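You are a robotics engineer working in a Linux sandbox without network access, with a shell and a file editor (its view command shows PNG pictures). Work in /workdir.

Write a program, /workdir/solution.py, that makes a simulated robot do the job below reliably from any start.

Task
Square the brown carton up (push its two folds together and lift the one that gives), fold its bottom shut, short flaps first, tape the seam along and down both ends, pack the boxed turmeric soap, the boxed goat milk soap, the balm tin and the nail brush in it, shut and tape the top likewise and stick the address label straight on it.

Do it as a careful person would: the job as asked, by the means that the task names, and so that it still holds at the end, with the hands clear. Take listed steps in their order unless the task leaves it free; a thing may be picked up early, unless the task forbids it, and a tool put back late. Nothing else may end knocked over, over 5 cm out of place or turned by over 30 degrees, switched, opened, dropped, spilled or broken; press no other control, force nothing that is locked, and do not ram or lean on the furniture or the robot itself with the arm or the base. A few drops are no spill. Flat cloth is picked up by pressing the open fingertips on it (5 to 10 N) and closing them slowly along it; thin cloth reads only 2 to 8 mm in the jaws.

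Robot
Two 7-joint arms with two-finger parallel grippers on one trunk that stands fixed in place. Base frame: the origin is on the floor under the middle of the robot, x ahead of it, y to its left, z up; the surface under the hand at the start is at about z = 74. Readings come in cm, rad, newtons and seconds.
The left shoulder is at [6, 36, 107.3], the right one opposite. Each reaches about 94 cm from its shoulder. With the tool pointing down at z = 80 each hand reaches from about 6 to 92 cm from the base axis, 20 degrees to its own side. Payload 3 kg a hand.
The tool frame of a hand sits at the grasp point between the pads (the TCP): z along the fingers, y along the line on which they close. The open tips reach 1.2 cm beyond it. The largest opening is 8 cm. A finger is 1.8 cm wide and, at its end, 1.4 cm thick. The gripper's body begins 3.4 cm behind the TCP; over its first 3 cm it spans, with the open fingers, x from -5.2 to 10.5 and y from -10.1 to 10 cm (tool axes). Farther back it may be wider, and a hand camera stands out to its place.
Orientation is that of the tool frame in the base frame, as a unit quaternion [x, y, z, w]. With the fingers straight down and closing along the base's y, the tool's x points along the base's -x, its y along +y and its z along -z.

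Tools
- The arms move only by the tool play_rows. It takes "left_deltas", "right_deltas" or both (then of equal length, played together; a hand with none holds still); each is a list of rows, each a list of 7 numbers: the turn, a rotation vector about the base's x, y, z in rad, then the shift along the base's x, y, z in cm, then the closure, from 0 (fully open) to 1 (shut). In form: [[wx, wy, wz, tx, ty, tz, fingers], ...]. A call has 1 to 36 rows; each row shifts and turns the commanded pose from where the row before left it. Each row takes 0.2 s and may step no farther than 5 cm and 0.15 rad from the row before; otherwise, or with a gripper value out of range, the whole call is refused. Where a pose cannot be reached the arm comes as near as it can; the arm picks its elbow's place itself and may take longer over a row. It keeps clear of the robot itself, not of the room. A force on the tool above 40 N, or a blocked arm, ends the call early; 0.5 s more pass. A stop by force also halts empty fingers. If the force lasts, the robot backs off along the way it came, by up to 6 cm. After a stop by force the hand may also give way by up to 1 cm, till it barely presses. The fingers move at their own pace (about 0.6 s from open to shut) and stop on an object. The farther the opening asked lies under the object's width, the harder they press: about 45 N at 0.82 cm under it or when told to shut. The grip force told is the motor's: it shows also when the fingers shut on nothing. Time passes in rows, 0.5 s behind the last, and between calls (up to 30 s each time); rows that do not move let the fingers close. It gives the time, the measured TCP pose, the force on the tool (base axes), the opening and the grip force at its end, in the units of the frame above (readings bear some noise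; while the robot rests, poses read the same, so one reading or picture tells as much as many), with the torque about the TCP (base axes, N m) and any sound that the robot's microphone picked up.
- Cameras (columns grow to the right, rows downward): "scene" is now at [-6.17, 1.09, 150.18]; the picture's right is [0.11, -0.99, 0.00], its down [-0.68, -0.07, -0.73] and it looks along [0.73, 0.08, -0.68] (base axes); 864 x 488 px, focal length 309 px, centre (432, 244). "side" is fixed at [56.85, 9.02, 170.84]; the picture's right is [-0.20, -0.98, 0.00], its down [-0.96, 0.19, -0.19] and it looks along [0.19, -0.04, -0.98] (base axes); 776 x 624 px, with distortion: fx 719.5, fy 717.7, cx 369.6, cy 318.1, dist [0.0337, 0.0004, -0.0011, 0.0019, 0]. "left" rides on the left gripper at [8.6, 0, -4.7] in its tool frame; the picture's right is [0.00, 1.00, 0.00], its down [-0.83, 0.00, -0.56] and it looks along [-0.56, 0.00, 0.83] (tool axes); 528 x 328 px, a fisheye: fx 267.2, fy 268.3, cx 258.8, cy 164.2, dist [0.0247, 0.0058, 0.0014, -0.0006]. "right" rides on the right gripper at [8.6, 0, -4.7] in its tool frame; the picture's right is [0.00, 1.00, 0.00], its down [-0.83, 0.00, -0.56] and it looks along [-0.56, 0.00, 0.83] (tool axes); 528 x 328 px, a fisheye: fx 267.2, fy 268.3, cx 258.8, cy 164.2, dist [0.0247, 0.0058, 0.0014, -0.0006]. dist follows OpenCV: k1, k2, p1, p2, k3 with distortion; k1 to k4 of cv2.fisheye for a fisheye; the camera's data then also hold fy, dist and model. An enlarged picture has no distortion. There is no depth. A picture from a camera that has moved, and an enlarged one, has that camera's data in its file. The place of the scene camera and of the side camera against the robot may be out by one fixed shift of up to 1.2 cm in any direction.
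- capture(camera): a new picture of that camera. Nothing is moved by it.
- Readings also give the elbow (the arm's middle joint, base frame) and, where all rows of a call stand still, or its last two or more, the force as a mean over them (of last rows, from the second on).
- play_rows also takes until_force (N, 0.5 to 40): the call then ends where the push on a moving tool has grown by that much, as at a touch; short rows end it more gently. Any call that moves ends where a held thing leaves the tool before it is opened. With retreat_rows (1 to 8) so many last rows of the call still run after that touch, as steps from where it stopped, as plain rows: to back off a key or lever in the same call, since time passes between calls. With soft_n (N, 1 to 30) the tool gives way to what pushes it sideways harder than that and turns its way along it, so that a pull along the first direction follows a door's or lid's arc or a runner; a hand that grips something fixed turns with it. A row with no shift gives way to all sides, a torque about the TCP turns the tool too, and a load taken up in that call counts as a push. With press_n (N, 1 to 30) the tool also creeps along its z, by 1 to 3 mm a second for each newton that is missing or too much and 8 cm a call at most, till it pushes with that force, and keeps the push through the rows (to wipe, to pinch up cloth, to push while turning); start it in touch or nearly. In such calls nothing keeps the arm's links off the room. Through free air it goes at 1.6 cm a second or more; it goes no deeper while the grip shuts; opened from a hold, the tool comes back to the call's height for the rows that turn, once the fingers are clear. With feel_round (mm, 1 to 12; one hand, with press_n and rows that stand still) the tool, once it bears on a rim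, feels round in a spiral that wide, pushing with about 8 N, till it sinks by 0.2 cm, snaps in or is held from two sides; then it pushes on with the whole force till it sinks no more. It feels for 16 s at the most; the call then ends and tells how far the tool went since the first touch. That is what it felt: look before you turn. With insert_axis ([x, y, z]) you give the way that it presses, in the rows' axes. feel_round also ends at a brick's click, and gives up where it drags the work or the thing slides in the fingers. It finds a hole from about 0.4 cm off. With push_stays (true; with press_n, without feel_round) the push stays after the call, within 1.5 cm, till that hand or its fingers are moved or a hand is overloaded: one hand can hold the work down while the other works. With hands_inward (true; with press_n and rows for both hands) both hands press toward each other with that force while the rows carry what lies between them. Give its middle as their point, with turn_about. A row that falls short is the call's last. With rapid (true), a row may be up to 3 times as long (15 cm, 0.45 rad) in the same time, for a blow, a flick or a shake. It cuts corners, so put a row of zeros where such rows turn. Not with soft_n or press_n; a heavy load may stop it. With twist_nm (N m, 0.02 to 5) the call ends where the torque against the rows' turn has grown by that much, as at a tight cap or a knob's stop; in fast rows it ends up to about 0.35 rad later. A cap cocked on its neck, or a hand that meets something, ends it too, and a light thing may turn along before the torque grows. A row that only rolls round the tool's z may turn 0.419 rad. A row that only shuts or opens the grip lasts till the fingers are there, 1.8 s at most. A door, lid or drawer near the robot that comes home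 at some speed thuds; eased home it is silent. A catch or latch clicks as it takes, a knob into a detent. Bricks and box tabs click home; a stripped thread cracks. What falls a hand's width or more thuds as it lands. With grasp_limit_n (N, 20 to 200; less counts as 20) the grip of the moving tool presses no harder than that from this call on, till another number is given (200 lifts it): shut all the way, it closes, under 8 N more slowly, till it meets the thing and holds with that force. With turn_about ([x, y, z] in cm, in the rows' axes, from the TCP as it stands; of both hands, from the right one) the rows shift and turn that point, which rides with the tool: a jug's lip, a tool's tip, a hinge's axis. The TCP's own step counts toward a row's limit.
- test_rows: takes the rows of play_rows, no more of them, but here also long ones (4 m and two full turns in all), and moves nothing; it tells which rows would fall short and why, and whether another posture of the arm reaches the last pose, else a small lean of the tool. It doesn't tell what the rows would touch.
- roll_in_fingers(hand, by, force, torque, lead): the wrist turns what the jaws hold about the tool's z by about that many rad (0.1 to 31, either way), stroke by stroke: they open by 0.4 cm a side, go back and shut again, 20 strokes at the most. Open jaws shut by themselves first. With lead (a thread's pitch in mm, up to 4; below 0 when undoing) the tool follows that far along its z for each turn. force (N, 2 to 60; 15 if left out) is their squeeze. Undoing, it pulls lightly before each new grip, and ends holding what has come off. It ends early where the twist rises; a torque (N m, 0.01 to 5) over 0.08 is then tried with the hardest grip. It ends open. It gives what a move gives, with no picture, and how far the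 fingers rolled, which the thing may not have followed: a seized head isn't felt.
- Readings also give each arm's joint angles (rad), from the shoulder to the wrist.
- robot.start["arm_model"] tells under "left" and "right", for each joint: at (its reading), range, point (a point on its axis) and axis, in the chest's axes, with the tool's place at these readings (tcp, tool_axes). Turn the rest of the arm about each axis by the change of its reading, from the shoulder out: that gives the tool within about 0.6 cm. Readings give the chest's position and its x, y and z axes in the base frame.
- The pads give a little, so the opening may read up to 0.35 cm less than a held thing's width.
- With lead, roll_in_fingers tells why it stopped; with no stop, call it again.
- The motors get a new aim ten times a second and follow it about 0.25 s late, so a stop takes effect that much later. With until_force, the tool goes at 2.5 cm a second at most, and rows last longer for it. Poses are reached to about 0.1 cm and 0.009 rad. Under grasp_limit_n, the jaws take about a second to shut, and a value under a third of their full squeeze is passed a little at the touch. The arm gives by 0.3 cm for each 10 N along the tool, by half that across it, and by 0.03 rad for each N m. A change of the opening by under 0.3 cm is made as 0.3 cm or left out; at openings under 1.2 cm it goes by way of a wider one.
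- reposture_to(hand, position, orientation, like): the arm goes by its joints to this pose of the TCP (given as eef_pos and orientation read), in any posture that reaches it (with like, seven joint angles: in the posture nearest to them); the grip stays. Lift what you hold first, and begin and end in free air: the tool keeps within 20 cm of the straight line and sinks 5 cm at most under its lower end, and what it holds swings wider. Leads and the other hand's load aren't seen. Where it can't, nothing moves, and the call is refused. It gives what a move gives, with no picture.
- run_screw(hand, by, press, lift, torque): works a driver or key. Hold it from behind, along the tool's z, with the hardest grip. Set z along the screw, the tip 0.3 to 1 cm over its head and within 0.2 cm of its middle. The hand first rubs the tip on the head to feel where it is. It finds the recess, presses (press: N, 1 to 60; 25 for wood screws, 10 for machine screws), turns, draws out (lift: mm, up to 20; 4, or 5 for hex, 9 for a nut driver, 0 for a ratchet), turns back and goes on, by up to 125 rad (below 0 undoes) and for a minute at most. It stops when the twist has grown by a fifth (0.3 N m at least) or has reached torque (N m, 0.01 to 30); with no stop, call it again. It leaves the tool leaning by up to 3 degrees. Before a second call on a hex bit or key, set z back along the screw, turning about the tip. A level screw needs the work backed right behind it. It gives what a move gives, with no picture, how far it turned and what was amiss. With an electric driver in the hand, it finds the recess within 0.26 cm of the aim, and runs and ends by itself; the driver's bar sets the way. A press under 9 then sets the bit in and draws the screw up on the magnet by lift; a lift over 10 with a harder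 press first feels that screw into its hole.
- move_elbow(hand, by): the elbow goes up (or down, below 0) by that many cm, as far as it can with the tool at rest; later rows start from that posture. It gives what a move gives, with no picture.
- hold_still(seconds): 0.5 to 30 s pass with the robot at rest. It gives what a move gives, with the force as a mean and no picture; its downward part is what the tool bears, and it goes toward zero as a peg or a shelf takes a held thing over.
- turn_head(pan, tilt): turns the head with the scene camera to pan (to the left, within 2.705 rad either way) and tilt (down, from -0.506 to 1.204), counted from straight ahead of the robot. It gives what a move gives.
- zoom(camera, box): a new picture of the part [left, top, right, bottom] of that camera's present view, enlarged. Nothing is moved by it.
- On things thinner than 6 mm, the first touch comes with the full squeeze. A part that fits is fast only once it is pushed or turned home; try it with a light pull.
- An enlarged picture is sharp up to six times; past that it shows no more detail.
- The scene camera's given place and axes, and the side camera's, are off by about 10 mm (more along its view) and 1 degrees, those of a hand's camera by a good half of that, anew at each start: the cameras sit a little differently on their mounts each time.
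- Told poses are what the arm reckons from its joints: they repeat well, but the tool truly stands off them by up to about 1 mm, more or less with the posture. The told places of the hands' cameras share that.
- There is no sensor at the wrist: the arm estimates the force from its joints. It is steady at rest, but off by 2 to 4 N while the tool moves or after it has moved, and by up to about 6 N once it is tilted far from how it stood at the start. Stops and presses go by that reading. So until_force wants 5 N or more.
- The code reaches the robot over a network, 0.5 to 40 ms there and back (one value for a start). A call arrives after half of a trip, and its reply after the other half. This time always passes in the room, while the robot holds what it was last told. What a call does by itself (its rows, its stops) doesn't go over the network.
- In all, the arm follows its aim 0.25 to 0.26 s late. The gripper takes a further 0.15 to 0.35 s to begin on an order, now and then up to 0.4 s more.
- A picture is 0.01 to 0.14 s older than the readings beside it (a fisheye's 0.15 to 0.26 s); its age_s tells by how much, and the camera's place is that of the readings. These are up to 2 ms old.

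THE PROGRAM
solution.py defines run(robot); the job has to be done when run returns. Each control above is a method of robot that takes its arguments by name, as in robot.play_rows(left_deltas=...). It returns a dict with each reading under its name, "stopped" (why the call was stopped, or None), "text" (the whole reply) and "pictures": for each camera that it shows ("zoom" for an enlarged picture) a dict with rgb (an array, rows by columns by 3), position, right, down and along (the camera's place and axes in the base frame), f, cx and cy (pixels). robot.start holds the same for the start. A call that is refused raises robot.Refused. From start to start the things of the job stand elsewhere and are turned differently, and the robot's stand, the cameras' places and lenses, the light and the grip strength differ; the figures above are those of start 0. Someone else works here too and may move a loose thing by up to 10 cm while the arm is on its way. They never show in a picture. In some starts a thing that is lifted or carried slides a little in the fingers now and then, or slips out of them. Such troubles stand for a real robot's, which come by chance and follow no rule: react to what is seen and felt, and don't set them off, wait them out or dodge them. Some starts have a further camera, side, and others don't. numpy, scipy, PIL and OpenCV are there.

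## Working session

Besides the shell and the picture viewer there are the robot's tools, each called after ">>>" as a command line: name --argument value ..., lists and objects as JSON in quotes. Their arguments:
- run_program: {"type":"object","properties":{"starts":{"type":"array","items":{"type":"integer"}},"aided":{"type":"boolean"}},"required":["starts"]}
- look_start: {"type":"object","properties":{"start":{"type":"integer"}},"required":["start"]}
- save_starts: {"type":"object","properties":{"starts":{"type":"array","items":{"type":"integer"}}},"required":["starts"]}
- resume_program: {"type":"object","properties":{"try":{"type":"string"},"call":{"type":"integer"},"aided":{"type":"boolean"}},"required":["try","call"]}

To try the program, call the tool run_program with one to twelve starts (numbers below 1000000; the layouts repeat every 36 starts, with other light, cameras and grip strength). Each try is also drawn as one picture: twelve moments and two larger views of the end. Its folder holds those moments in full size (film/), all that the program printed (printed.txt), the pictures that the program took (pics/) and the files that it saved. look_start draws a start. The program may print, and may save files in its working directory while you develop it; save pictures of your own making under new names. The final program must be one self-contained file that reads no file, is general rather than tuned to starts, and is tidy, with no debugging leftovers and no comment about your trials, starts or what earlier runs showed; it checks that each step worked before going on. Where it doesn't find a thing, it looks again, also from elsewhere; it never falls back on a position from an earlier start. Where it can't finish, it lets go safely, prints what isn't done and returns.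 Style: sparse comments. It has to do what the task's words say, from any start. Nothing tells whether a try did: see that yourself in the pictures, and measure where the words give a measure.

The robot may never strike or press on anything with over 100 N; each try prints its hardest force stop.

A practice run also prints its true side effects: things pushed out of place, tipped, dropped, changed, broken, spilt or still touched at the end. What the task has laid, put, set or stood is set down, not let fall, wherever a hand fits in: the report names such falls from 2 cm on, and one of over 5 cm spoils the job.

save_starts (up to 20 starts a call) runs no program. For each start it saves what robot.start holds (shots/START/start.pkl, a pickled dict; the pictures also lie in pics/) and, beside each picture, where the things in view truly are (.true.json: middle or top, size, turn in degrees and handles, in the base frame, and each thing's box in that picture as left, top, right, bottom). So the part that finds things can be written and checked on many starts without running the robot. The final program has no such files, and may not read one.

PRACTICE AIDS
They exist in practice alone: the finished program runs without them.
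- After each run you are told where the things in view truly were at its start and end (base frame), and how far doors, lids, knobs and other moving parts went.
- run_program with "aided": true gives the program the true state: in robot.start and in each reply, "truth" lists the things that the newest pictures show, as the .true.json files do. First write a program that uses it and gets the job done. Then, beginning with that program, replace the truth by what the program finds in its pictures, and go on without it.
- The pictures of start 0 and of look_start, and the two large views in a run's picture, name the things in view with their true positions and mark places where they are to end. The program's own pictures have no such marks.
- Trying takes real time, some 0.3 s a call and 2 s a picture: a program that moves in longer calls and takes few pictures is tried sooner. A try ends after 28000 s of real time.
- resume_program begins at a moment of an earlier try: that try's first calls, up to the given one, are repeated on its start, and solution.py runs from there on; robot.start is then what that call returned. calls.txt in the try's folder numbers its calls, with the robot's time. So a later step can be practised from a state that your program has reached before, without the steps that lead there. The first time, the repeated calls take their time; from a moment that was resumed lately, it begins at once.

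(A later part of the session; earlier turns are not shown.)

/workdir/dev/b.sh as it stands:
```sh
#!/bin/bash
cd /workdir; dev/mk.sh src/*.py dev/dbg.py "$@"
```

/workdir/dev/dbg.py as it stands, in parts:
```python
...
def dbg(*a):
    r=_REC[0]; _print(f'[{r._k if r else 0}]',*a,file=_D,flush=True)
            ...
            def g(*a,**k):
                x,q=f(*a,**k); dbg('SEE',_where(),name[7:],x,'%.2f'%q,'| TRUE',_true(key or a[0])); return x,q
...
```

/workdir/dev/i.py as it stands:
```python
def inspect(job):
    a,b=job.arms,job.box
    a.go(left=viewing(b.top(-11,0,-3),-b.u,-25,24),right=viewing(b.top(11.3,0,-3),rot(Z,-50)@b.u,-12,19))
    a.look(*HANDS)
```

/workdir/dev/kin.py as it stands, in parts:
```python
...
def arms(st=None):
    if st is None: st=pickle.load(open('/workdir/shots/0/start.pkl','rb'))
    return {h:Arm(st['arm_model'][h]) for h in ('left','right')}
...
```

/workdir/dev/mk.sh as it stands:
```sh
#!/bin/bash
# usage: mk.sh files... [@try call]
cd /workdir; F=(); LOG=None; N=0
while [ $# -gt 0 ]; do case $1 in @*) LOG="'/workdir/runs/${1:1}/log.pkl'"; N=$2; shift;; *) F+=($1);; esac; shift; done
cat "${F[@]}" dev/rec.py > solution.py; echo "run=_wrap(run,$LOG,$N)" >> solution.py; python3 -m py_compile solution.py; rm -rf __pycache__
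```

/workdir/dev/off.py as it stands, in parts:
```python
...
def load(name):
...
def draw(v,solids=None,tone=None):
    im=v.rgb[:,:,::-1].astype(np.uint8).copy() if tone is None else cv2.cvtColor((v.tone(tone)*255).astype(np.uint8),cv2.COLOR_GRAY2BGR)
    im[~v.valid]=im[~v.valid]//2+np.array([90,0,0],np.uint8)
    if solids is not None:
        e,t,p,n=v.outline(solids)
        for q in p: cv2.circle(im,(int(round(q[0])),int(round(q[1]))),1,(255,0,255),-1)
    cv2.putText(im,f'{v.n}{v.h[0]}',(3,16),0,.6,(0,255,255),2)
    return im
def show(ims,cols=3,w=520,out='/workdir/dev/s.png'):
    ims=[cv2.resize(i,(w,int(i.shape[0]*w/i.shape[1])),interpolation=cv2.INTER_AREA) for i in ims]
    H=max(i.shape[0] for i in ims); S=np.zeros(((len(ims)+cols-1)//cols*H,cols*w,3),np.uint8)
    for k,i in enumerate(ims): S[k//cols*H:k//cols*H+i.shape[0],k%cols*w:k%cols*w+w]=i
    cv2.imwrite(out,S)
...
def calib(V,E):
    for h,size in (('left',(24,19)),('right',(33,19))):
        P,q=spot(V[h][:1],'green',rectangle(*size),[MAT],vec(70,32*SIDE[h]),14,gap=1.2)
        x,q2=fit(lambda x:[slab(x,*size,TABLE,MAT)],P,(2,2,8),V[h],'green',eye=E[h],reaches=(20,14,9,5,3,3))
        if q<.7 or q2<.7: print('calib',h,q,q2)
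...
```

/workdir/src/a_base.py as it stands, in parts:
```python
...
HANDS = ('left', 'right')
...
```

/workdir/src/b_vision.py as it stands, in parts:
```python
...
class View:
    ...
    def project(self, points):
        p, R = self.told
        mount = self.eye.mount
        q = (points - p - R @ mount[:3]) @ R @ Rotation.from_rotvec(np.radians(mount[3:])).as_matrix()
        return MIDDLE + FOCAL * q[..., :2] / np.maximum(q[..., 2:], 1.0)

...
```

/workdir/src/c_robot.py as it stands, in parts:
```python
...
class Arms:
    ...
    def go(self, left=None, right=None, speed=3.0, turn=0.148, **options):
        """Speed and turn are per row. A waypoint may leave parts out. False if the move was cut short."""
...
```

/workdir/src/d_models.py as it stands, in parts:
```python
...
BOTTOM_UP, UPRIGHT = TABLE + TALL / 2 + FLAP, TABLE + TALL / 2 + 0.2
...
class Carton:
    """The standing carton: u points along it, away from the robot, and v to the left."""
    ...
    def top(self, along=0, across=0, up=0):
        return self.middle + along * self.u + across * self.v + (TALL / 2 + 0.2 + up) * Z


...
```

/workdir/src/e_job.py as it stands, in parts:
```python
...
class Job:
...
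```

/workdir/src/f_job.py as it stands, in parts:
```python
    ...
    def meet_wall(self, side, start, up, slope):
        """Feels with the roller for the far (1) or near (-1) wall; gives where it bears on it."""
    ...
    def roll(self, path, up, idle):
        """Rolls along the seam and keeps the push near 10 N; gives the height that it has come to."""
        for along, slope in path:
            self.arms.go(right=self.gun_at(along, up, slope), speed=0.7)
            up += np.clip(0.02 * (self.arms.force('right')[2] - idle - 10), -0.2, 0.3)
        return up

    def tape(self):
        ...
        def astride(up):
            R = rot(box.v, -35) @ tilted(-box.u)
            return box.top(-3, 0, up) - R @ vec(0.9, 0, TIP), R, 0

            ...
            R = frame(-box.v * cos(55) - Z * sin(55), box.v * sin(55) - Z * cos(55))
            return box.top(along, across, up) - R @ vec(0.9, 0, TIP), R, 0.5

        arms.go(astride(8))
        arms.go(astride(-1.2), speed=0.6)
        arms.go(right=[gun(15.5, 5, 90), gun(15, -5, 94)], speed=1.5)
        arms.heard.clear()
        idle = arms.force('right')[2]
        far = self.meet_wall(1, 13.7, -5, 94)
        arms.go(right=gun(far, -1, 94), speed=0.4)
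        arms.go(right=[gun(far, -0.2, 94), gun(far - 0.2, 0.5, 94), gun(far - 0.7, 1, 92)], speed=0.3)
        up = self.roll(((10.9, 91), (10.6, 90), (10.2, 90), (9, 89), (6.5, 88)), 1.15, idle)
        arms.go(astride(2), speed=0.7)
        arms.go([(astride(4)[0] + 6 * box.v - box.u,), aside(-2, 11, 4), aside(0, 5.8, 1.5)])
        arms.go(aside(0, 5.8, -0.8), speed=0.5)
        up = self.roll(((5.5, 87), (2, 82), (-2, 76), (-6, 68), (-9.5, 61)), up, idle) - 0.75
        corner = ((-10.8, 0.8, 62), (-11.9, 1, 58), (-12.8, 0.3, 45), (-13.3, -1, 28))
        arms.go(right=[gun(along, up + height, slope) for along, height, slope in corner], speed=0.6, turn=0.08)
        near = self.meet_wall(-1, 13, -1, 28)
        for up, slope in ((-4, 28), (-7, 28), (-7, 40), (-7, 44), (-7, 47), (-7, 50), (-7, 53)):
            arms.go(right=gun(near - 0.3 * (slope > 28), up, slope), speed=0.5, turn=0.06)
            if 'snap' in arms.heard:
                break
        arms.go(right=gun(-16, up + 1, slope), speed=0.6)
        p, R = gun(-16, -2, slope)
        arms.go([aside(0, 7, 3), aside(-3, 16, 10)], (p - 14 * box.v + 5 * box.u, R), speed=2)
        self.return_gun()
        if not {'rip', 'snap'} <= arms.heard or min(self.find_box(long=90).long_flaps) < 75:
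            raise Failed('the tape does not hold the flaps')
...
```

```bash
cd /workdir; d=$(ls -d runs/066*8); ls $d; awk -F'[][]' '($2>=128 && $2<=180)' $d/dbg.txt | cut -c1-210
```

```text
calls.txt
dbg.txt
film
film.png
log.pkl
pics
printed.txt
solution.py
[128] SEE find_box:601 standing [ 66.34  -4.39 -17.61  90.53  74.97  74.16  51.28  53.53] 0.89 | TRUE mid [66.3 -4.4 86.4] front [68.7, 2.9, 86.4] yaw 162.0 tilt 90 th 89.5 kB51 fB51 fT1 lB93 lT0 rB92
[129]   go fetch_gun:932 t222.2 l [ 72.06 -11.69 129.88] F[-1  2  1] w8.01 e24
[131] FIT slip [-0.26  0.28  0.61] 0.76 TRUE handle [ 5.16 -0.02  0.1 ] centre [-4.15  1.69  0.11]
[132]   go tape:978 t225.9 l [ 63.5   -3.46 101.05] F[0 2 2] w8.01 e25
[133]   go tape:979 t229.7 l [63.56 -3.59 92.8 ] F[-2  3 19] w7.88 e22
[134]   go tape:980 t233.8 r [ 85.14 -10.7  104.71] F[ 0 -2 -6] w2.21 M[ 0.6  0.4 -0.1]
[135]   go meet_wall:951 t235.3 r [ 83.88 -10.31 104.73] F[ 0 -2 -6] w2.21 M[ 0.7  0.4 -0.1]
[136]   go meet_wall:951 t236.0 r [ 83.61 -10.24 104.71] F[ 0 -2 -6] w2.21 M[ 0.7  0.4 -0.1]
[137]   go meet_wall:951 t236.7 r [ 83.37 -10.16 104.76] F[-1 -2 -7] w2.21 M[ 0.8  0.4 -0.1]
[138]   go meet_wall:951 t237.4 r [ 83.12 -10.06 104.75] F[-1 -3 -6] w2.21 M[ 0.7  0.4 -0.1]
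[139]   go meet_wall:951 t238.1 r [ 82.93  -9.96 104.77] F[-1 -4 -6] w2.21 M[ 0.8  0.4 -0.1]
[140]   go meet_wall:951 t238.8 r [ 82.67  -9.88 104.67] F[-2 -2 -6] w2.21 M[ 0.7  0.4 -0.2]
[141]   go meet_wall:951 t239.5 r [ 82.44  -9.81 104.74] F[-1 -1 -7] w2.21 M[ 0.8  0.3 -0.2]
[142]   go meet_wall:951 t240.2 r [ 82.26  -9.78 104.76] F[ 1 -3 -5] w2.21 M[ 0.5  0.  -0.2]
[143]   go tape:984 t242.7 r [ 82.21  -9.82 108.73] F[ 2 -4 -6] w2.21 M[ 0.5 -0.1 -0.3]
[144]   go tape:985 t245.4 r [ 80.87  -9.3  110.82] F[-1 -4 -6] w2.21 M[ 0.6  0.3 -0.2]
[145]   go roll:960 t246.3 r [ 80.29  -9.12 111.11] F[ 0 -5 -5] w2.21 M[ 0.5  0.5 -0. ]
[146]   go roll:960 t247.1 r [ 79.67  -8.95 110.94] F[-1 -3 -5] w2.21 M[ 0.6  0.4 -0.3]
[147]   go roll:960 t247.8 r [ 79.29  -8.75 110.84] F[ 0 -2 -5] w2.21 M[ 0.8  0.4 -0.2]
[148]   go roll:960 t248.9 r [ 77.84  -8.38 110.89] F[ 1 -6  1] w2.21 M[ 0.8  0.5 -0.1] >> heard: rip
[149]   go roll:960 t250.4 r [ 75.14  -7.59 110.94] F[ 1 -3  1] w2.21 M[ 0.9  0.3 -0.2] >> heard: rip
[150]   go tape:987 t251.9 l [63.51 -3.48 94.92] F[0 1 1] w8.01 e23
[151]   go tape:988 t257.0 l [68.2   1.12 94.48] F[-1  2  2] w4.0 e38
[152]   go tape:989 t258.5 l [68.21  1.08 92.85] F[-4  3 14] w4.03 e38
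[153]   go roll:960 t259.4 r [ 73.94  -7.16 110.98] F[ 0 -4  4] w2.21 M[ 0.7  0.4 -0.2]
[154]   go roll:960 t261.5 r [ 69.01  -5.66 111.11] F[ 0 -5  3] w2.21 M[ 0.6  0.4 -0.2] >> heard: rip
[155]   go roll:960 t263.9 r [ 63.34  -3.84 111.05] F[ 0 -3  5] w2.21 M[ 0.5  0.2 -0.3] >> heard: rip
[156]   go roll:960 t266.4 r [ 57.09  -1.82 110.67] F[ 0 -3  1] w2.21 M[ 0.7  0.  -0.3] >> heard: rip
[157]   go roll:960 t268.9 r [ 51.49  -0.04 110.  ] F[-2 -4  3] w2.18 M[ 0.6  0.1 -0.2] >> heard: rip
[158]   go tape:992 t275.0 r [ 39.59   3.77 101.71] F[ 0 -5 -8] w2.21 M[ 1.   0.5 -0.1] >> heard: rip
[159]   go meet_wall:951 t275.9 r [ 39.87   3.66 102.22] F[-2 -4 -7] w2.21 M[ 0.9  0.6 -0.4]
[160]   go meet_wall:951 t276.6 r [ 40.05   3.58 102.29] F[-2 -5 -6] w2.21 M[ 0.8  0.6 -0.2]
[161]   go meet_wall:951 t277.3 r [ 40.28   3.49 102.25] F[-3 -4 -6] w2.21 M[ 0.8  0.8 -0.3]
[162]   go meet_wall:951 t278.0 r [ 40.41   3.5  102.17] F[-4 -1 -5] w2.21 M[ 0.8  1.1 -0.3] >> heard: rip
[163]   go tape:995 t279.8 r [40.4   3.53 99.18] F[-6 -1 -4] w2.21 M[ 0.6  1.1 -0.4] >> heard: rip
[164]   go tape:995 t281.5 r [40.39  3.5  96.13] F[-5 -2 -7] w2.21 M[ 0.9  1.  -0. ] >> heard: rip
[165]   go tape:995 t283.6 r [42.83  2.65 98.99] F[-4 -2 -6] w2.21 M[ 0.7  0.7 -0.4]
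[166]   go tape:995 t284.8 r [43.83  2.37 99.87] F[-2 -3 -4] w2.21 M[ 0.6  0.7 -0.3]
[167]   go tape:995 t285.7 r [ 44.64   2.16 100.42] F[-3 -3 -6] w2.21 M[ 0.7  0.7 -0.4]
[168]   go tape:995 t286.7 r [ 45.33   2.   100.91] F[-7 -2 -4] w2.21 M[ 0.7  0.7 -0.6]
[169]   go tape:995 t287.6 r [ 45.97   1.83 101.44] F[-10  -1  -2] w2.21 M[ 0.8  1.  -0.4]
[170]   go tape:998 t289.3 r [ 42.94   2.67 102.36] F[ 0 -3 -5] w2.21 M[ 0.6  0.6 -0.1]
[171]   go tape:1000 t292.6 l [ 68.39  11.67 102.96] F[0 0 1] w4.0 e43 r [ 43.55 -12.25 106.36] F[-1 -3 -6] w2.21 M[ 0.7  0.6 -0.1] >> heard: snap
[172]   go return_gun:916 t298.3 r [ 70.18 -35.51  87.48] F[ 1  1 -6] w2.21 M[-0.2  0.4  0.1]
[173]   go return_gun:917 t300.1 r [ 70.16 -35.56  79.47] F[ 2  0 -5] w2.21 M[-0.2  0.4  0.1]
[174]   go return_gun:918 t301.6 r [ 70.19 -35.59  77.62] F[ 0 -1 -4] w2.18 M[-0.1  0.1  0.1]
[175]   go return_gun:919 t303.7 r [ 70.15 -35.6   77.54] F[ 1  0 -1] w6.4 M[-0.1  0.   0.1]
[176]   go return_gun:920 t305.6 r [ 70.13 -35.58  96.13] F[ 2  0 -2] w6.4 M[0.  0.2 0.1]
[177]   go find_box:601 t307.9 l [ 69.12   3.93 107.34] F[0 1 1] w0.0 e32 r [ 63.78 -12.95 107.42] F[3 1 0] w0.0
[180] SEE find_box:601 standing [ 66.45  -4.43 -16.77  90.48  56.93  52.71  79.82  80.14] 0.90 | TRUE mid [66.4  -4.45 86.4 ] front [68.7, 2.9, 86.4] yaw 163.0 tilt 90 th 89.5 kB90 kT1 fB90 fT1 lB93 rB92
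[180] DONE tape 308.9
```

```bash
cd /workdir; grep -l "corner F" runs/*/printed.txt | tail -8; f=$(grep -l "corner F" runs/*/printed.txt | tail -1); grep -n -E "heard|^\[[0-9]+\] (by|1[0-9]|top|corner|8|6|0|-[0-9]|4[0-9]|5[0-9]|away)" $f | cut -c1-150 | head -90
```

```text
runs/040_start26/printed.txt
runs/043_start26/printed.txt
runs/044_start26/printed.txt
runs/045_start26/printed.txt
runs/046_start26/printed.txt
runs/047_start26/printed.txt
runs/056_start26/printed.txt
27:[45] 100 th 87.5 kB90 kT-99 fB90 fT-97 lB91 lT-8 rB90 rT-7 | in [66.1, -3.9, 74.8] -18.0 | c [68.4, 3.4, 79.0] -18.0 90 Fl [-1.4 -3.   5. ] Fr [-2.
67:[125] by th 87.5 kB90 kT-56 fB90 fT-55 lB91 lT96 rT97 | in None None | c [68.0, 2.6, 79.0] -16.0 90 Fl [-0.8  0.2 -0.2] Fr [0.3 1.2 0.4]
69:[129] 0 th 87.5 kB90 kT-1 fB90 fT0 lB91 lT95 rT97 | in None None | c [68.0, 2.7, 79.0] -16.0 90 Fl [-0.7  4.4  1. ] Fr [-1.   0.2  0.9]
77:[152] by F [-4.43  2.37 -1.6 ] M -0.05 w 2.2 Fl [-2.65  0.18 21.  ] None None [90, 90, 91, 90] [76.9, 108.4] []
79:[155] 13 F [-4.91  3.69 -3.9 ] M 0.08 w 2.2 Fl [-2.56  0.2  21.1 ] None None [90, 90, 91, 90] [76.9, 108.5] []
80:[157] 12.6 F [-4.22  2.02 -2.8 ] M 0.10 w 2.2 Fl [-2.84  0.12 21.3 ] None None [90, 90, 91, 90] [76.9, 108.5] []
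81:[159] 12.3 F [-4.55  2.44 -1.4 ] M 0.08 w 2.2 Fl [-2.21  0.09 20.7 ] None None [90, 90, 91, 90] [76.9, 108.4] []
82:[161] 12 F [-3.46  2.65 -3.  ] M -0.01 w 2.2 Fl [-2.68  0.27 21.  ] None None [90, 90, 91, 90] [77.0, 108.5] []
83:[163] 11.7 F [ 0.92  2.97 -3.9 ] M -0.59 w 2.2 Fl [-3.12  0.35 21.2 ] None None [90, 90, 91, 90] [77.1, 108.4] []
84:[165] top F [-0.81  3.93 -2.1 ] M -0.64 w 2.2 Fl [-2.24  0.19 20.8 ] None None [90, 90, 91, 90] [81.1, 112.4] []
85:[166]    >> heard: rip
86:[167] corner F [-5.    2.21  5.7 ] M 0.23 w 2.2 Fl [-1.55 -0.03 20.7 ] None None [90, 90, 91, 90] [83.8, 114.7] []
87:[168]    >> heard: rip
88:[169] 8 F [-4.4   0.82  9.3 ] M 0.03 w 2.2 Fl [-2.71  0.37 21.3 ] None None [90, 90, 91, 90] [83.9, 114.9] []
89:[170]    >> heard: rip
90:[171] 6 F [-1.61  3.08 10.2 ] M 0.14 w 2.2 Fl [-1.96 -0.04 20.6 ] None None [90, 90, 91, 90] [83.9, 115.0] []
95:[179]    >> heard: rip, rip
96:[180] 0 F [-2.82  2.94  6.9 ] M -0.02 w 2.2 Fl [-7.63  1.56 20.1 ] None None [90, 90, 90] [83.7, 116.1] []
97:[181]    >> heard: rip, rip
98:[182] -5 F [-5.44  3.02  7.3 ] M -0.23 w 2.2 Fl [-8.49  2.04 21.  ] None None [90, 90, 90] [83.6, 116.7] []
99:[183]    >> heard: rip, rip
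100:[184] -10 F [-3.19  3.87  5.6 ] M -0.50 w 2.18 Fl [-7.23  1.26 19.9 ] None None [90, 90, 90] [83.5, 116.3] []
101:[188] corner F [-3.52  5.02 -1.2 ] M 0.20 w 2.2 Fl [-8.02  1.86 20.5 ] None None [90, 90, 90] [81.5, 107.0] []
103:[190] -13.1 F [-4.91  4.42 -2.8 ] M 0.16 w 2.2 Fl [-7.5   1.49 20.  ] None None [90, 90, 90] [81.6, 107.0] []
104:[192] -12.8 F [-4.59  4.4  -2.6 ] M 0.21 w 2.2 Fl [-7.75  1.63 20.4 ] None None [90, 90, 90] [81.5, 107.1] []
105:[193]    >> heard: rip
106:[194] -12.5 F [-7.54  3.45 -2.1 ] M 0.54 w 2.2 Fl [-6.02  0.67 19.5 ] None None [90, 90, 90] [81.4, 107.1] []
107:[196] -12.3 F [-9.8   4.06 -1.2 ] M 0.67 w 2.2 Fl [-4.53  0.57 18.7 ] None None [90, 90, 90] [81.2, 107.1] []
108:[197]    >> heard: rip
109:[198] -4 F [-9.99  2.55 -1.4 ] M 0.62 w 2.21 Fl [-4.7   0.42 19.1 ] None None [90, 90, 90] [78.2, 104.1] []
110:[199]    >> heard: snap, rip
111:[200] -7 F [-9.25  2.86 -1.  ] M 0.66 w 2.21 Fl [-4.95  0.56 19.4 ] None None [90, 90, 90] [75.2, 101.1] []
112:[204] 40 F [-5.68  3.47 -3.8 ] M 0.14 w 2.21 Fl [-4.88  0.68 19.1 ] None None [90, 90] [75.4, 104.9] []
113:[206] 44 F [-5.32  2.22 -2.1 ] M 0.36 w 2.21 Fl [-4.81  0.81 19.1 ] None None [90, 90] [75.3, 105.8] []
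114:[208] 47 F [-5.83  2.18 -2.9 ] M 0.30 w 2.21 Fl [-4.88  0.68 19.3 ] None None [90, 90] [75.4, 106.5] []
115:[210] 50 F [-11.05   2.97  -1.1 ] M 0.70 w 2.21 Fl [-4.22  0.56 18.8 ] None None [90, 90] [75.4, 107.2] []
116:[212] 53 F [-16.99   3.03   2.9 ] M 0.81 w 2.21 Fl [-0.38 -0.11 16.9 ] None None [90, 90] [75.5, 107.7] []
117:[214] away F [-4.03  2.07 -2.2 ] M 0.11 w 2.21 Fl [-1.08 -0.21 17.4 ] None None [90, 90] [76.4, 108.6] []
118:[215]    >> heard: snap
```

```bash
cd /workdir; d=$(ls -d runs/066*8); awk -F'[][]' '($2>=352 && $2<=399)' $d/dbg.txt | cut -c1-170 | sed -e 's/  */ /g'
```

```text
[353] SEE find_box:601 standing [ 65.93 -4.56 -17.92 89.58 72.06 74.68 50.44 49.12] 0.90 | TRUE mid [65.85 -4.55 79. ] front [68.2, 2.8, 79.0] yaw -18.0 tilt 90 th
[354] go fetch_gun:932 t623.8 l [ 71.45 -11.73 122.31] F[0 2 2] w8.01 e26
[356] FIT slip [-0.2 0.29 0.81] 0.75 TRUE handle [5.13 0.01 0.15] centre [-4.27 1.78 0.19]
[357] go tape:978 t627.7 l [63.28 -3.64 93.53] F[0 2 1] w8.01 e21
[358] go tape:979 t631.4 l [63.32 -3.81 85.39] F[-4 3 20] w7.88 e17
[359] go tape:980 t635.5 r [ 84.38 -10.9 97.38] F[ 0 -2 -5] w2.21 M[ 0.7 0.5 -0.2]
[360] go meet_wall:951 t637.1 r [ 83.12 -10.52 97.36] F[ 1 -4 -6] w2.21 M[ 0.8 0.5 -0.1]
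[361] go meet_wall:951 t637.9 r [ 82.86 -10.41 97.33] F[ 0 -2 -5] w2.21 M[ 0.8 0.4 -0.2]
[362] go meet_wall:951 t638.6 r [ 82.62 -10.31 97.41] F[ 0 -3 -7] w2.21 M[ 1. 0.4 -0. ]
[363] go meet_wall:951 t639.3 r [ 82.36 -10.26 97.33] F[-1 -3 -7] w2.21 M[ 0.9 0.3 -0.2]
[364] go meet_wall:951 t640.0 r [ 82.1 -10.16 97.39] F[-1 -3 -7] w2.21 M[ 0.8 0.4 -0.1]
[365] go meet_wall:951 t640.8 r [ 81.96 -10.09 97.35] F[ 0 -4 -5] w2.21 M[ 0.7 0.4 -0.1]
[366] go meet_wall:951 t641.5 r [ 81.72 -10.07 97.41] F[ 4 -3 -4] w2.21 M[ 0.4 -0.2 -0. ] >> heard: rip
[367] go tape:984 t644.0 r [ 81.77 -10.14 101.39] F[ 0 -6 -8] w2.21 M[ 0.6 -0.1 -0.3]
[368] go tape:985 t646.7 r [ 80.39 -9.63 103.46] F[-2 -2 -6] w2.21 M[ 0.7 0.4 -0.5]
[369] go roll:960 t647.7 r [ 79.43 -9.34 103.72] F[ 0 -3 -6] w2.21 M[ 0.7 0.4 -0.1]
[370] go roll:960 t648.4 r [ 78.88 -9.13 103.54] F[-2 -3 -5] w2.21 M[ 0.6 0.5 -0.1]
[371] go roll:960 t649.1 r [ 78.48 -8.93 103.52] F[ 0 -4 -1] w2.21 M[ 0.8 0.5 -0. ] >> heard: snap, rip
[372] go roll:960 t650.2 r [ 77.06 -8.55 103.57] F[ 0 -3 0] w2.21 M[ 1.1 0.5 -0.2] >> heard: rip
[373] go roll:960 t651.8 r [ 74.43 -7.66 103.62] F[ 1 -3 5] w2.21 M[ 0.7 0.6 -0.1] >> heard: rip
[374] go tape:987 t653.2 l [63.25 -3.59 87.47] F[0 1 2] w8.01 e18
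[375] go tape:988 t658.5 l [67.91 0.95 87.01] F[-2 2 0] w4.0 e41
[376] go tape:989 t660.0 l [67.89 0.99 85.44] F[-6 2 16] w4.06 e40
[377] go roll:960 t660.9 r [ 73.17 -7.31 103.68] F[ 0 -4 6] w2.21 M[ 0.8 0.6 -0.3]
[378] go roll:960 t663.0 r [ 68.27 -5.69 103.79] F[-1 -2 5] w2.21 M[ 0.7 0.4 -0.3] >> heard: rip
[379] go roll:960 t665.3 r [ 62.63 -3.88 103.78] F[ 1 -3 4] w2.21 M[ 0.6 0.2 -0.1] >> heard: rip
[380] go roll:960 t667.8 r [ 56.33 -1.93 103.37] F[ 0 -4 1] w2.21 M[ 0.6 0. -0.1] >> heard: rip, rip
[381] go roll:960 t670.1 r [ 50.92 -0.12 102.73] F[-1 -4 1] w2.21 M[ 0.5 -0. -0.3] >> heard: rip
[382] go tape:992 t676.0 r [38.93 3.81 94.64] F[-1 -3 -7] w2.21 M[ 0.8 0.6 -0.2]
[383] go meet_wall:951 t677.0 r [39.25 3.69 94.92] F[ 0 -2 -6] w2.21 M[ 0.7 0.7 -0.1]
[384] go meet_wall:951 t677.7 r [39.41 3.62 94.95] F[ 0 -2 -5] w2.21 M[ 0.6 0.7 -0.1]
[385] go meet_wall:951 t678.4 r [39.73 3.57 94.9 ] F[-1 -2 -5] w2.21 M[ 0.6 0.6 -0.2]
[386] go meet_wall:951 t679.1 r [39.89 3.51 94.9 ] F[-3 -1 -6] w2.21 M[ 0.8 1. -0.1]
[387] go meet_wall:951 t679.8 r [40.05 3.45 94.97] F[-6 -1 -6] w2.21 M[ 0.8 1.2 -0.2] >> heard: rip
[388] go tape:995 t681.5 r [40.1 3.47 91.94] F[-4 -1 -7] w2.21 M[ 1.1 1.2 -0.1] >> heard: rip
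[389] go tape:998 t683.4 r [36.4 4.65 92.9 ] F[ 0 -3 -5] w2.21 M[ 0.7 0.7 -0.2]
[390] go tape:1000 t686.7 l [68.24 11.6 95.54] F[-1 1 0] w4.0 e47 r [ 36.9 -10.22 93.85] F[ 0 -4 -5] w2.21 M[ 0.8 0.6 -0.1] >> heard: snap
[391] go return_gun:916 t692.2 r [ 69.93 -35.34 87.49] F[ 2 -2 -6] w2.21 M[-0. 0.6 -0. ]
[392] go return_gun:917 t693.9 r [ 69.93 -35.42 79.61] F[ 0 0 -4] w2.21 M[-0.2 0.3 0. ]
[393] go return_gun:918 t695.3 r [ 69.98 -35.39 77.72] F[ 0 1 -2] w2.21 M[-0.2 0.1 0.2]
[394] go return_gun:919 t697.2 r [ 70. -35.39 77.65] F[1 0 1] w6.42 M[-0. 0.2 0.1]
[395] go return_gun:920 t699.1 r [ 69.92 -35.43 96.18] F[ 0 -1 0] w6.42 M[0.1 0. 0.1]
[396] go find_box:601 t701.6 l [ 68.88 3.79 103. ] F[0 2 3] w0.0 e34 r [ 63.01 -12.83 103.08] F[ 1 -2 -1] w0.0
[399] SEE find_box:601 standing [ 65.94 -4.58 -17.96 89.81 64.8 70.7 89.22 88.81] 0.83 | TRUE mid [65.9 -4.55 79. ] front [68.2, 2.8, 79.0] yaw -18.0 tilt 90 th
[399] DONE tape 702.6
```

```bash
cd /workdir; cat dev/off.py dev/elb.py; ls runs/067_start8/pics | tail -5; tail -5 runs/067_start8/dbg.txt | cut -c1-200; tail -4 runs/067_start8/calls.txt | cut -c1-200
```

```text
import sys,glob,time; sys.path.insert(0,'/workdir/dev')
import cam
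for f in sorted(glob.glob('/workdir/src/[a-d]_*.py')): exec(compile(open(f).read(),f,'exec'))
np.set_printoptions(precision=2, suppress=True, linewidth=170)
def load(name):
    L=cam.logs(name); eyes={}; V={'left':[],'right':[]}; T={t['name']:t for t in L[0].get('truth',[])}
    last=L[0]
    for i,(nm,kw,r) in enumerate(L[1:],1):
        if isinstance(r,dict) and 'left_width' in r: last=r
        if nm=='capture' and kw['camera'] in V:
            h=kw['camera']; s=r['pictures'][h]
            if h not in eyes: eyes[h]=Eye(s)
            v=View(eyes[h],s,last[h+'_width']); v.n=i; v.h=h; v.reply=last; v.truth={t['name']:t for t in r.get('truth',[])}
            V[h].append(v)
            for k,t in v.truth.items(): T.setdefault(k,t)
    return V,eyes,T
def draw(v,solids=None,tone=None):
    im=v.rgb[:,:,::-1].astype(np.uint8).copy() if tone is None else cv2.cvtColor((v.tone(tone)*255).astype(np.uint8),cv2.COLOR_GRAY2BGR)
    im[~v.valid]=im[~v.valid]//2+np.array([90,0,0],np.uint8)
    if solids is not None:
        e,t,p,n=v.outline(solids)
        for q in p: cv2.circle(im,(int(round(q[0])),int(round(q[1]))),1,(255,0,255),-1)
    cv2.putText(im,f'{v.n}{v.h[0]}',(3,16),0,.6,(0,255,255),2)
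    return im
def show(ims,cols=3,w=520,out='/workdir/dev/s.png'):
    ims=[cv2.resize(i,(w,int(i.shape[0]*w/i.shape[1])),interpolation=cv2.INTER_AREA) for i in ims]
    H=max(i.shape[0] for i in ims); S=np.zeros(((len(ims)+cols-1)//cols*H,cols*w,3),np.uint8)
    for k,i in enumerate(ims): S[k//cols*H:k//cols*H+i.shape[0],k%cols*w:k%cols*w+w]=i
    cv2.imwrite(out,S)
SURVEY=sorted(x.split('/')[-1] for x in glob.glob('/workdir/runs/061_*'))
def calib(V,E):
    for h,size in (('left',(24,19)),('right',(33,19))):
        P,q=spot(V[h][:1],'green',rectangle(*size),[MAT],vec(70,32*SIDE[h]),14,gap=1.2)
        x,q2=fit(lambda x:[slab(x,*size,TABLE,MAT)],P,(2,2,8),V[h],'green',eye=E[h],reaches=(20,14,9,5,3,3))
        if q<.7 or q2<.7: print('calib',h,q,q2)
def ortho(v,o,yaw,rx,ry,k=25):
    a=np.arange(rx[0]*k,rx[1]*k)/k; b=np.arange(ry[1]*k,ry[0]*k,-1)/k
    P=o+a[None,:,None]*heading(yaw)+b[:,None,None]*heading(yaw+90)
    uv=v.project(P).astype(np.float32); im=cv2.remap(v.rgb[:,:,::-1].astype(np.uint8),uv[...,0],uv[...,1],cv2.INTER_CUBIC)
    st=2 if k>=12 else 5
    for i in range(int(np.ceil(rx[0]/st))*st,int(rx[1])+1,st):
        x=int((i-rx[0])*k); cv2.line(im,(x,0),(x,8),(255,255,0),1); cv2.putText(im,str(i),(x-6,20),0,.38,(0,255,255),1)
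    for i in range(int(np.ceil(ry[0]/st))*st,int(ry[1])+1,st):
        y=int((ry[1]-i)*k); cv2.line(im,(0,y),(8,y),(255,255,0),1); cv2.putText(im,str(i),(10,y+4),0,.38,(0,255,255),1)
    return im
import sys,pickle,numpy as np
np.set_printoptions(precision=2,suppress=True,linewidth=200)
def logs(n):
    f=open(f'/workdir/runs/{n}/log.pkl','rb'); L=[]
    while True:
        try: L.append(pickle.load(f))
        except EOFError: return L
if __name__=='__main__':
    L=logs(sys.argv[1]); h=sys.argv[2]; a,b=int(sys.argv[3]),int(sys.argv[4]); last=None
    for i,(n,kw,r) in enumerate(L[1:],1):
        if a<=i<=b and isinstance(r,dict) and h+'_elbow' in r:
            e=np.array(r[h+'_elbow'])
            if last is None or np.abs(e-last).max()>2:
                print(i,n[:5],np.round(r[h+'_eef_pos']),'elb',e.round(),np.array(r[h+'_joint angles'])); last=e
446_right.png
450_left.json
450_left.png
451_right.json
451_right.png
[394]   go return_gun:919 t697.2 r [ 70.   -35.39  77.65] F[1 0 1] w6.42 M[-0.   0.2  0.1]
[395]   go return_gun:920 t699.1 r [ 69.92 -35.43  96.18] F[ 0 -1  0] w6.42 M[0.1 0.  0.1]
[396]   go find_box:601 t701.6 l [ 68.88   3.79 103.  ] F[0 2 3] w0.0 e34 r [ 63.01 -12.83 103.08] F[ 1 -2 -1] w0.0
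[399] SEE find_box:601 standing [ 65.94  -4.58 -17.96  89.81  64.8   70.7   89.22  88.81] 0.83 | TRUE mid [65.9  -4.55 79.  ] front [68.2, 2.8, 79.0] yaw -18.0 tilt 90 th 89.5 kB90 kT90 fB90 fT90 lB90
[400]   go  t710.2 l [45.32  2.13 92.78] F[0 3 2] w8.01 e31 r [ 78.14 -12.1   91.47] F[ 2 -1 -1] w7.96
400 710.2 s play_rows
401 711.2 s hold_still
402 711.2 s capture
403 711.3 s capture
```

```bash
cd /workdir; cat > dev/unf.py <<'E'
import sys; sys.path.insert(0,'/workdir/dev')
from off import *
import re
def lastbox(name,n):
    x=None
    for l in open(f'/workdir/runs/{name}/dbg.txt'):
        m=re.match(r'\[(\d+)\] SEE find_box\S* standing \[(.*?)\]',l)
        if m and int(m[1])<=n: x=np.array(m[2].split(),float); z=l
    return Carton(x,BOTTOM_UP if ' 86.' in z.split('TRUE')[1][:40] else UPRIGHT)
def surface(b,s,w):
    s,w=np.broadcast_arrays(s,w); e=11.3
    return b.top()+np.clip(s,-e,e)[...,None]*b.u+w[...,None]*b.v-np.maximum(np.abs(s)-e,0)[...,None]*Z
def unfold(b,v,k=12):
    P=surface(b,np.arange(-21.5,21.5,1/k)[None],np.arange(7.5,-7.5,-1/k)[:,None])
    uv=v.project(P).astype(np.float32); im=cv2.remap(v.rgb[:,:,::-1].astype(np.uint8),uv[...,0],uv[...,1],cv2.INTER_CUBIC)
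    for s in (-11.3,11.3,-16.3,16.3): cv2.line(im,(int((s+21.5)*k),0),(int((s+21.5)*k),14),(255,255,0),1)
    cv2.putText(im,f'{v.n}{v.h[0]}',(3,16),0,.5,(0,255,255),1)
    return im
def views(name):
    V,E,T=load(name); calib({h:V[h][:7] for h in V},E); return V
if __name__=='__main__':
    ims=[]
    for name in sys.argv[1:]:
        V=views(name)
        for h in HANDS:
            v=V[h][-1]; b=lastbox(name,v.n); ims+=[draw(v),unfold(b,v)]
    show(ims,2,600)
E
python3 dev/unf.py 067_start8
```

```text
(no output)
```

View /workdir/dev/s.png

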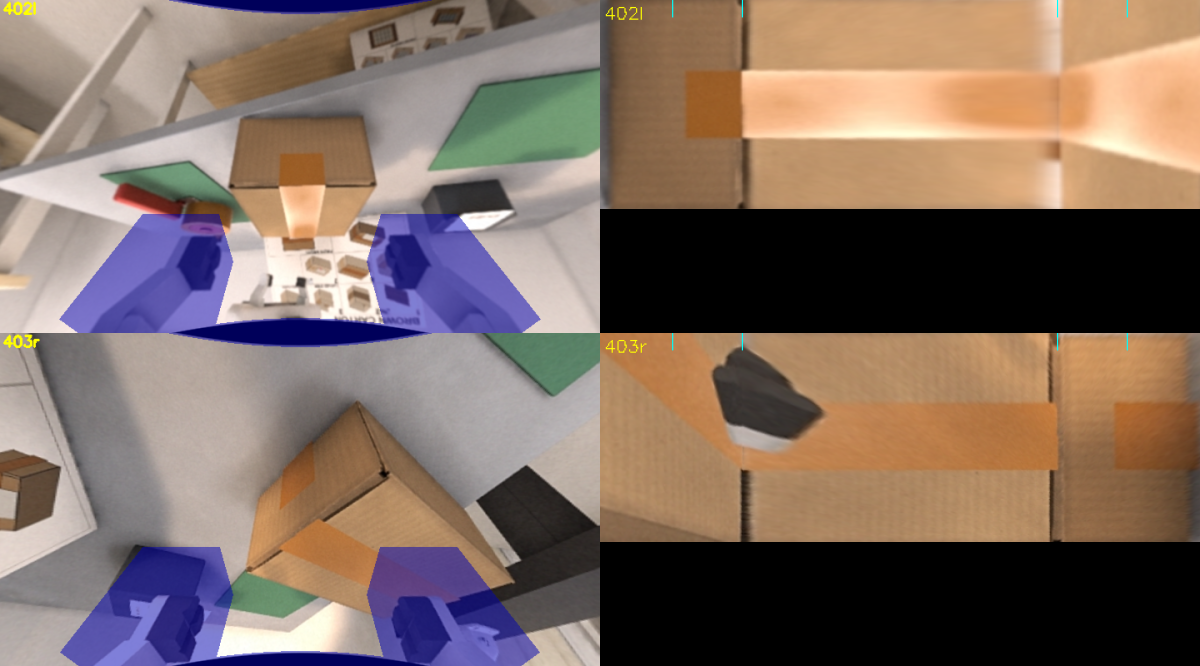

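```bash
cd /workdir; python3 - <<'E'
s=open('src/f_job.py').read()
old=s[s.index("        far = self.meet_wall(1, 13.7, -5, 94)"):s.index("        arms.go(astride(2), speed=0.7)")]
new='''        far = self.meet_wall(1, 13.7, -5, 94) - 0.45
        for up in (-5, -3, -1):
            arms.go(right=gun(far, up, 94), speed=0.4)
        for back, up in ((0, -0.3), (0.05, 0.15), (0.2, 0.5), (0.4, 0.6)):
            arms.go(right=gun(far - back, up, 94), speed=0.3)
        up = self.roll(((far - 0.9, 93), (10.2, 92), (9, 90), (6.5, 88)), 0.6, idle)
'''
s=s.replace(old,new)
s=s.replace("        near = self.meet_wall(-1, 13, -1, 28)\n","        near = self.meet_wall(-1, 13, -1, 28)\n        arms.heard.discard('snap')\n")
open('src/f_job.py','w').write(s)
E
cat > dev/e_i.py <<'E'
def run(robot):
    job=Job(robot)
    for step in (job.survey,job.open_folds,job.square,job.stand_up,job.fold_short_flaps,job.fold_long_flaps,job.tape):
        step()
    inspect(job)
E
cat > dev/g.sh <<'E'
#!/bin/bash
# g.sh RUNPREFIX A B [WIDTH]
d=$(ls -d /workdir/runs/$1* | tail -1); awk -F'[][]' -v a=$2 -v b=$3 '($2>=a && $2<=b)' $d/dbg.txt | sed -e 's/  */ /g; s/\[ /[/g; s/ go / /' | cut -c1-${4:-150}
E
chmod +x dev/g.sh; dev/b.sh dev/i.py dev/e_i.py @066_start8 134
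```

```text
(no output)
```

>>> resume_program --try "066_start8" --call 134 --aided true

```text
start 8: the program ran to its end; ended at 317 s after 55 calls; force stops 0; side effects: none; picture: runs/068_start8/film.png
truly, at the start (base frame, cm): brown carton middle [71.9, 2.9, 74.2], turned -82.0 degrees; boxed turmeric soap middle [62.2, 24.1, 75.8], turned -96.0 degrees; brown carton inside top [67.7, 2.3, 81.9], turned -82.0 degrees; boxed goat milk soap middle [63.9, 35.9, 75.8], turned -91.0 degrees; balm tin middle [72.0, 22.1, 75.8], turned -98.0 degrees; nail brush middle [74.2, 33.9, 75.9], turned -104.0 degrees; address label middle [86.3, 23.6, 81.5], turned -95.0 degrees; brown carton back bottom flap middle [65.6, -13.2, 75.1], turned to 0.0 degrees (shut 90.0, open 0.0); brown carton back wall middle [74.1, -11.9, 75.1], turned to 178.0 degrees (shut 90.0, open 0.0); brown carton front bottom flap middle [63.4, 1.6, 74.2], turned to 0.0 degrees (shut 90.0, open 0.0); red tape gun middle [74.0, -33.4, 77.4], turned 5.0 degrees; brown carton left bottom flap middle [63.2, 5.2, 74.8], turned to 0.0 degrees (shut 90.0, open 0.0); tape mat middle [74.7, -32.8, 74.2], turned -95.0 degrees; brown carton back top flap middle [82.6, -10.7, 75.1], turned to 0.0 degrees (shut 90.0, open 0.0); brown carton left wall middle [71.4, 6.4, 74.8], turned to 2.0 degrees (shut 90.0, open 0.0); brown carton front top flap middle [80.4, 4.2, 74.2], turned to 0.0 degrees (shut 90.0, open 0.0)
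truly, at the end (base frame, cm): brown carton middle [68.8, 2.9, 86.4], turned 163.0 degrees; boxed turmeric soap middle [62.2, 24.1, 75.8], turned -96.0 degrees; brown carton inside top [66.6, -4.4, 90.6], turned 163.0 degrees; boxed goat milk soap middle [63.9, 35.9, 75.8], turned -91.0 degrees; balm tin middle [72.0, 22.1, 75.8], turned -98.0 degrees; nail brush middle [74.2, 33.9, 75.9], turned -104.0 degrees; address label middle [86.3, 23.6, 81.5], turned -95.0 degrees; brown carton left bottom flap middle [73.6, -6.5, 90.6], turned to 93.0 degrees (shut 90.0, open 0.0); brown carton left wall middle [77.2, -7.6, 86.4], turned to 89.5 degrees (shut 90.0, open 0.0); brown carton back bottom flap middle [65.4, -8.1, 91.2], turned to 90.4 degrees (shut 90.0, open 0.0); brown carton right bottom flap middle [59.4, -2.4, 90.7], turned to 92.4 degrees (shut 90.0, open 0.0); brown carton right wall middle [55.8, -1.3, 86.4], turned to 89.5 degrees (shut 90.0, open 0.0); brown carton front bottom flap middle [67.7, -0.7, 91.2], turned to 90.5 degrees (shut 90.0, open 0.0); brown carton back wall middle [64.3, -11.8, 86.4], turned to 90.5 degrees (shut 90.0, open 0.0); brown carton left top flap middle [77.2, -7.6, 78.2], turned to 0.0 degrees (shut 90.0, open 0.0); brown carton right top flap middle [55.8, -1.2, 78.2], turned to -0.0 degrees (shut 90.0, open 0.0)
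truly, parts that move: brown carton back bottom flap turns from 90 (shut) to 0 (open) degrees: 0 at the start, -1.9 to 90.5 on the way, 90.4 at the end; brown carton back wall turns from 90 (shut) to 0 (open) degrees: 178 at the start, 45 to 178 on the way, 90.5 at the end; brown carton front bottom flap turns from 90 (shut) to 0 (open) degrees: 0 at the start, 0 to 90.5 on the way, 90.5 at the end; brown carton left bottom flap turns from 90 (shut) to 0 (open) degrees: 0 at the start, 0 to 158.1 on the way, 93 at the end; brown carton back top flap turns from 90 (shut) to 0 (open) degrees: 0 at the start, -0.2 to 1.7 on the way, 0.2 at the end; brown carton left wall turns from 90 (shut) to 0 (open) degrees: 2 at the start, 2 to 135 on the way, 89.5 at the end; brown carton front top flap turns from 90 (shut) to 0 (open) degrees: 0 at the start, 0 to 1.9 on the way, 1.4 at the end; brown carton left top flap turns from 90 (shut) to 0 (open) degrees: 0 at the start, 0 to 0 on the way, 0 at the end
```

```bash
cd /workdir; dev/g.sh 068 140 176; python3 dev/unf.py 068_start8
```

```text
[140] meet_wall:951 t240.7 r [82.67 -9.88 104.73] F[-1 -2 -6] w2.21 M[0.6 0.3 -0.3]
[141] meet_wall:951 t241.4 r [82.42 -9.81 104.69] F[-2 -3 -6] w2.21 M[0.6 0.3 -0.4]
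[142] meet_wall:951 t242.1 r [82.23 -9.79 104.71] F[0 -3 -5] w2.21 M[0.5 0. -0.4]
[143] meet_wall:951 t242.8 r [82.07 -9.77 104.71] F[2 -3 -7] w2.21 M[0.6 -0.4 -0.4] >> heard: rip
[144] tape:985 t243.7 r [81.71 -9.66 104.77] F[4 -6 -6] w2.21 M[0.4 -0.5 -0.4]
[145] tape:985 t245.2 r [81.71 -9.69 106.68] F[5 -4 -6] w2.21 M[0.3 -0.4 -0.2] >> heard: rip
[146] tape:985 t246.7 r [81.71 -9.68 108.72] F[4 -6 -6] w2.21 M[0.3 -0.3 -0.2] >> heard: rip
[147] tape:987 t247.8 r [81.67 -9.62 109.44] F[4 -4 -6] w2.21 M[0.5 -0.4 -0.2]
[148] tape:987 t248.8 r [81.5 -9.52 109.97] F[1 -4 -4] w2.21 M[0.6 0.1 -0.3] >> heard: rip
[149] tape:987 t249.7 r [81.34 -9.45 110.21] F[1 -3 -4] w2.21 M[0.6 0.3 -0.1]
[150] tape:987 t250.4 r [81.2 -9.41 110.31] F[2 -4 -5] w2.21 M[0.7 0.1 -0.1]
[151] roll:960 t251.3 r [80.38 -9.18 110.73] F[1 -4 -1] w2.21 M[0.9 0.2 -0.3]
[152] roll:960 t252.0 r [79.87 -8.96 110.67] F[0 -3 4] w2.21 M[0.8 0.7 -0.2]
[153] roll:960 t253.1 r [78.1 -8.38 110.86] F[-1 -5 2] w2.21 M[0.8 0.5 -0.2] >> heard: rip
[154] roll:960 t254.6 r [75.1 -7.48 110.95] F[-1 -5 4] w2.21 M[0.8 0.4 -0.3] >> heard: rip
[155] tape:989 t256.1 l [63.56 -3.46 94.94] F[0 1 1] w8.01 e23
[156] tape:990 t261.2 l [68.1 1.06 94.48] F[0 3 1] w4.0 e38
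[157] tape:991 t262.8 l [68.14 1.05 92.85] F[-4 0 16] w4.03 e38
[158] roll:960 t263.6 r [73.86 -7.05 111. ] F[0 -2 5] w2.21 M[0.7 0.5 -0.3]
[159] roll:960 t265.8 r [69.01 -5.53 111.14] F[1 -4 5] w2.21 M[0.7 0.4 -0. ] >> heard: rip
[160] roll:960 t268.1 r [63.33 -3.77 111.09] F[0 -5 3] w2.21 M[0.8 0.1 -0.1] >> heard: rip
[161] roll:960 t270.6 r [56.98 -1.72 110.67] F[-1 -2 2] w2.21 M[0.6 -0.1 -0.3] >> heard: rip, rip
[162] roll:960 t272.9 r [51.56 -0.03 109.98] F[2 -4 3] w2.18 M[0.5 -0.1 -0. ] >> heard: rip
[163] tape:994 t279.0 r [39.55 3.81 101.64] F[-1 -3 -4] w2.21 M[0.5 0.6 -0.3] >> heard: rip
[164] meet_wall:951 t279.9 r [39.84 3.71 102.16] F[-1 -2 -4] w2.21 M[0.4 0.7 -0.4]
[165] meet_wall:951 t280.6 r [40.05 3.6 102.12] F[-2 -2 -5] w2.21 M[0.6 0.7 -0.4]
[166] meet_wall:951 t281.3 r [40.31 3.54 102.14] F[-3 -2 -7] w2.21 M[0.8 0.8 -0.3]
[167] meet_wall:951 t282.1 r [40.41 3.54 102.12] F[-6 -1 -5] w2.21 M[0.9 1.1 -0.3] >> heard: rip
[168] tape:998 t283.8 r [40.42 3.49 99.13] F[-6 -1 -5] w2.21 M[0.8 1.1 -0.3] >> heard: rip
[169] tape:998 t285.5 r [40.41 3.46 96.07] F[-6 -2 -7] w2.21 M[0.9 1. -0.3] >> heard: rip
[170] tape:998 t287.6 r [42.88 2.68 98.91] F[-2 -3 -7] w2.21 M[0.8 0.6 -0.2]
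[171] tape:998 t288.7 r [43.87 2.42 99.77] F[-2 -3 -7] w2.21 M[0.8 0.7 -0.3]
[172] tape:998 t289.6 r [44.64 2.12 100.28] F[-2 -3 -6] w2.21 M[0.8 0.7 -0.3]
[173] tape:998 t290.5 r [45.29 1.96 100.83] F[-5 -1 -4] w2.21 M[0.8 0.9 -0.3]
[174] tape:998 t291.4 r [45.97 1.83 101.35] F[-10 0 -1] w2.21 M[0.7 1.2 -0.4]
[175] tape:1001 t293.1 r [42.95 2.65 102.27] F[-2 -2 -6] w2.21 M[0.8 0.6 -0.4]
[176] tape:1003 t296.5 l [68.37 11.66 102.96] F[-1 1 0] w4.0 e43 r [43.61 -12.22 106.27] F[1 -4 -7] w2.21 M[0.9 0.5 -0. ] >> heard: snap
```

View /workdir/dev/s.png

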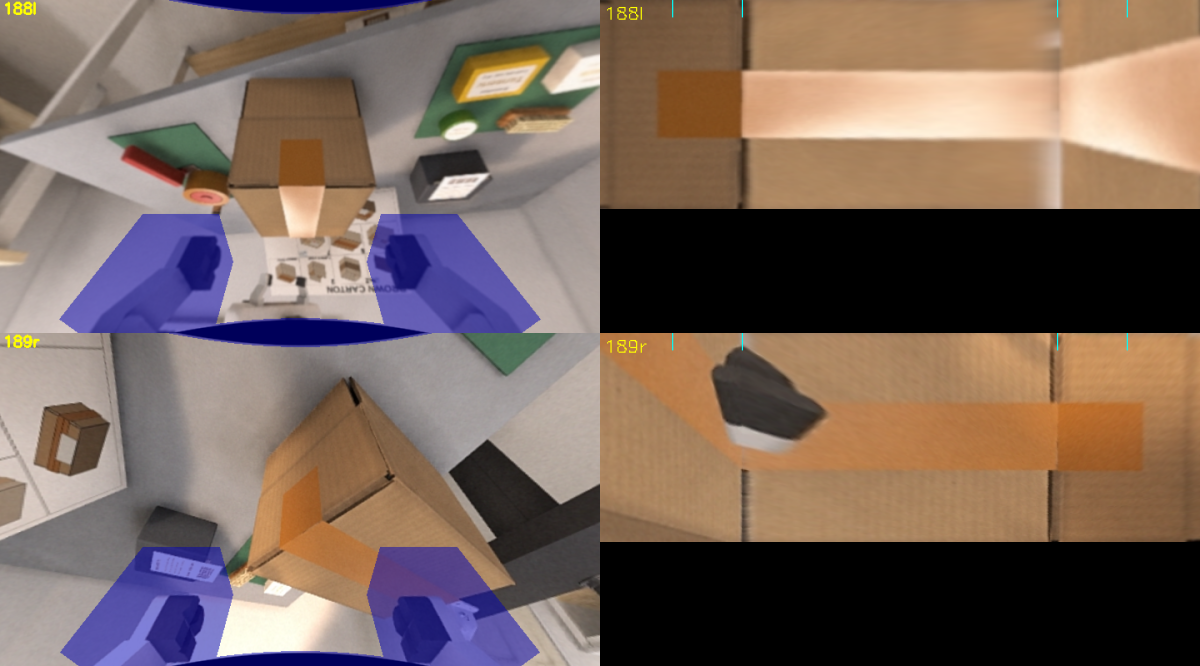

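```bash
cd /workdir; for f in $(grep -l snap runs/0[1-5]*/printed.txt); do echo "== $f"; grep -A1 snap $f | grep -v "^--" | cut -c1-90 | head -6; done | head -70; ls runs/066_start8/pics | sed -n '38,52p' | tr '\n' ' '
```

```text
== runs/046_start26/printed.txt
[137]    >> heard: snap
[138] 48 F [-8.97  1.71  0.7 ] M 0.36 w 2.21 Fl [-0.86 -0.28 12.9 ] [67.2, -4.4, 90.6] 163
== runs/047_start26/printed.txt
[141]    >> heard: snap
[142] 50 F [-9.88  1.94 -1.1 ] M 0.49 w 2.21 Fl [-1.49 -0.27 11.1 ] [67.2, -4.4, 90.6] 163
== runs/056_start26/printed.txt
[199]    >> heard: snap, rip
[200] -7 F [-9.25  2.86 -1.  ] M 0.66 w 2.21 Fl [-4.95  0.56 19.4 ] None None [90, 90, 90]
[215]    >> heard: snap
[221] done th 87.5 kB90 kT90 fB90 fT90 lT95 rT97 | in None None | c [68.1, 2.8, 79.0] -16.
038_left.png 039_right.json 039_right.png 043_left.json 043_left.png 044_right.json 044_right.png 052_left.json 052_left.png 053_right.json 053_right.png 069_left.json 069_left.png 070_right.json 070_right.png 
```

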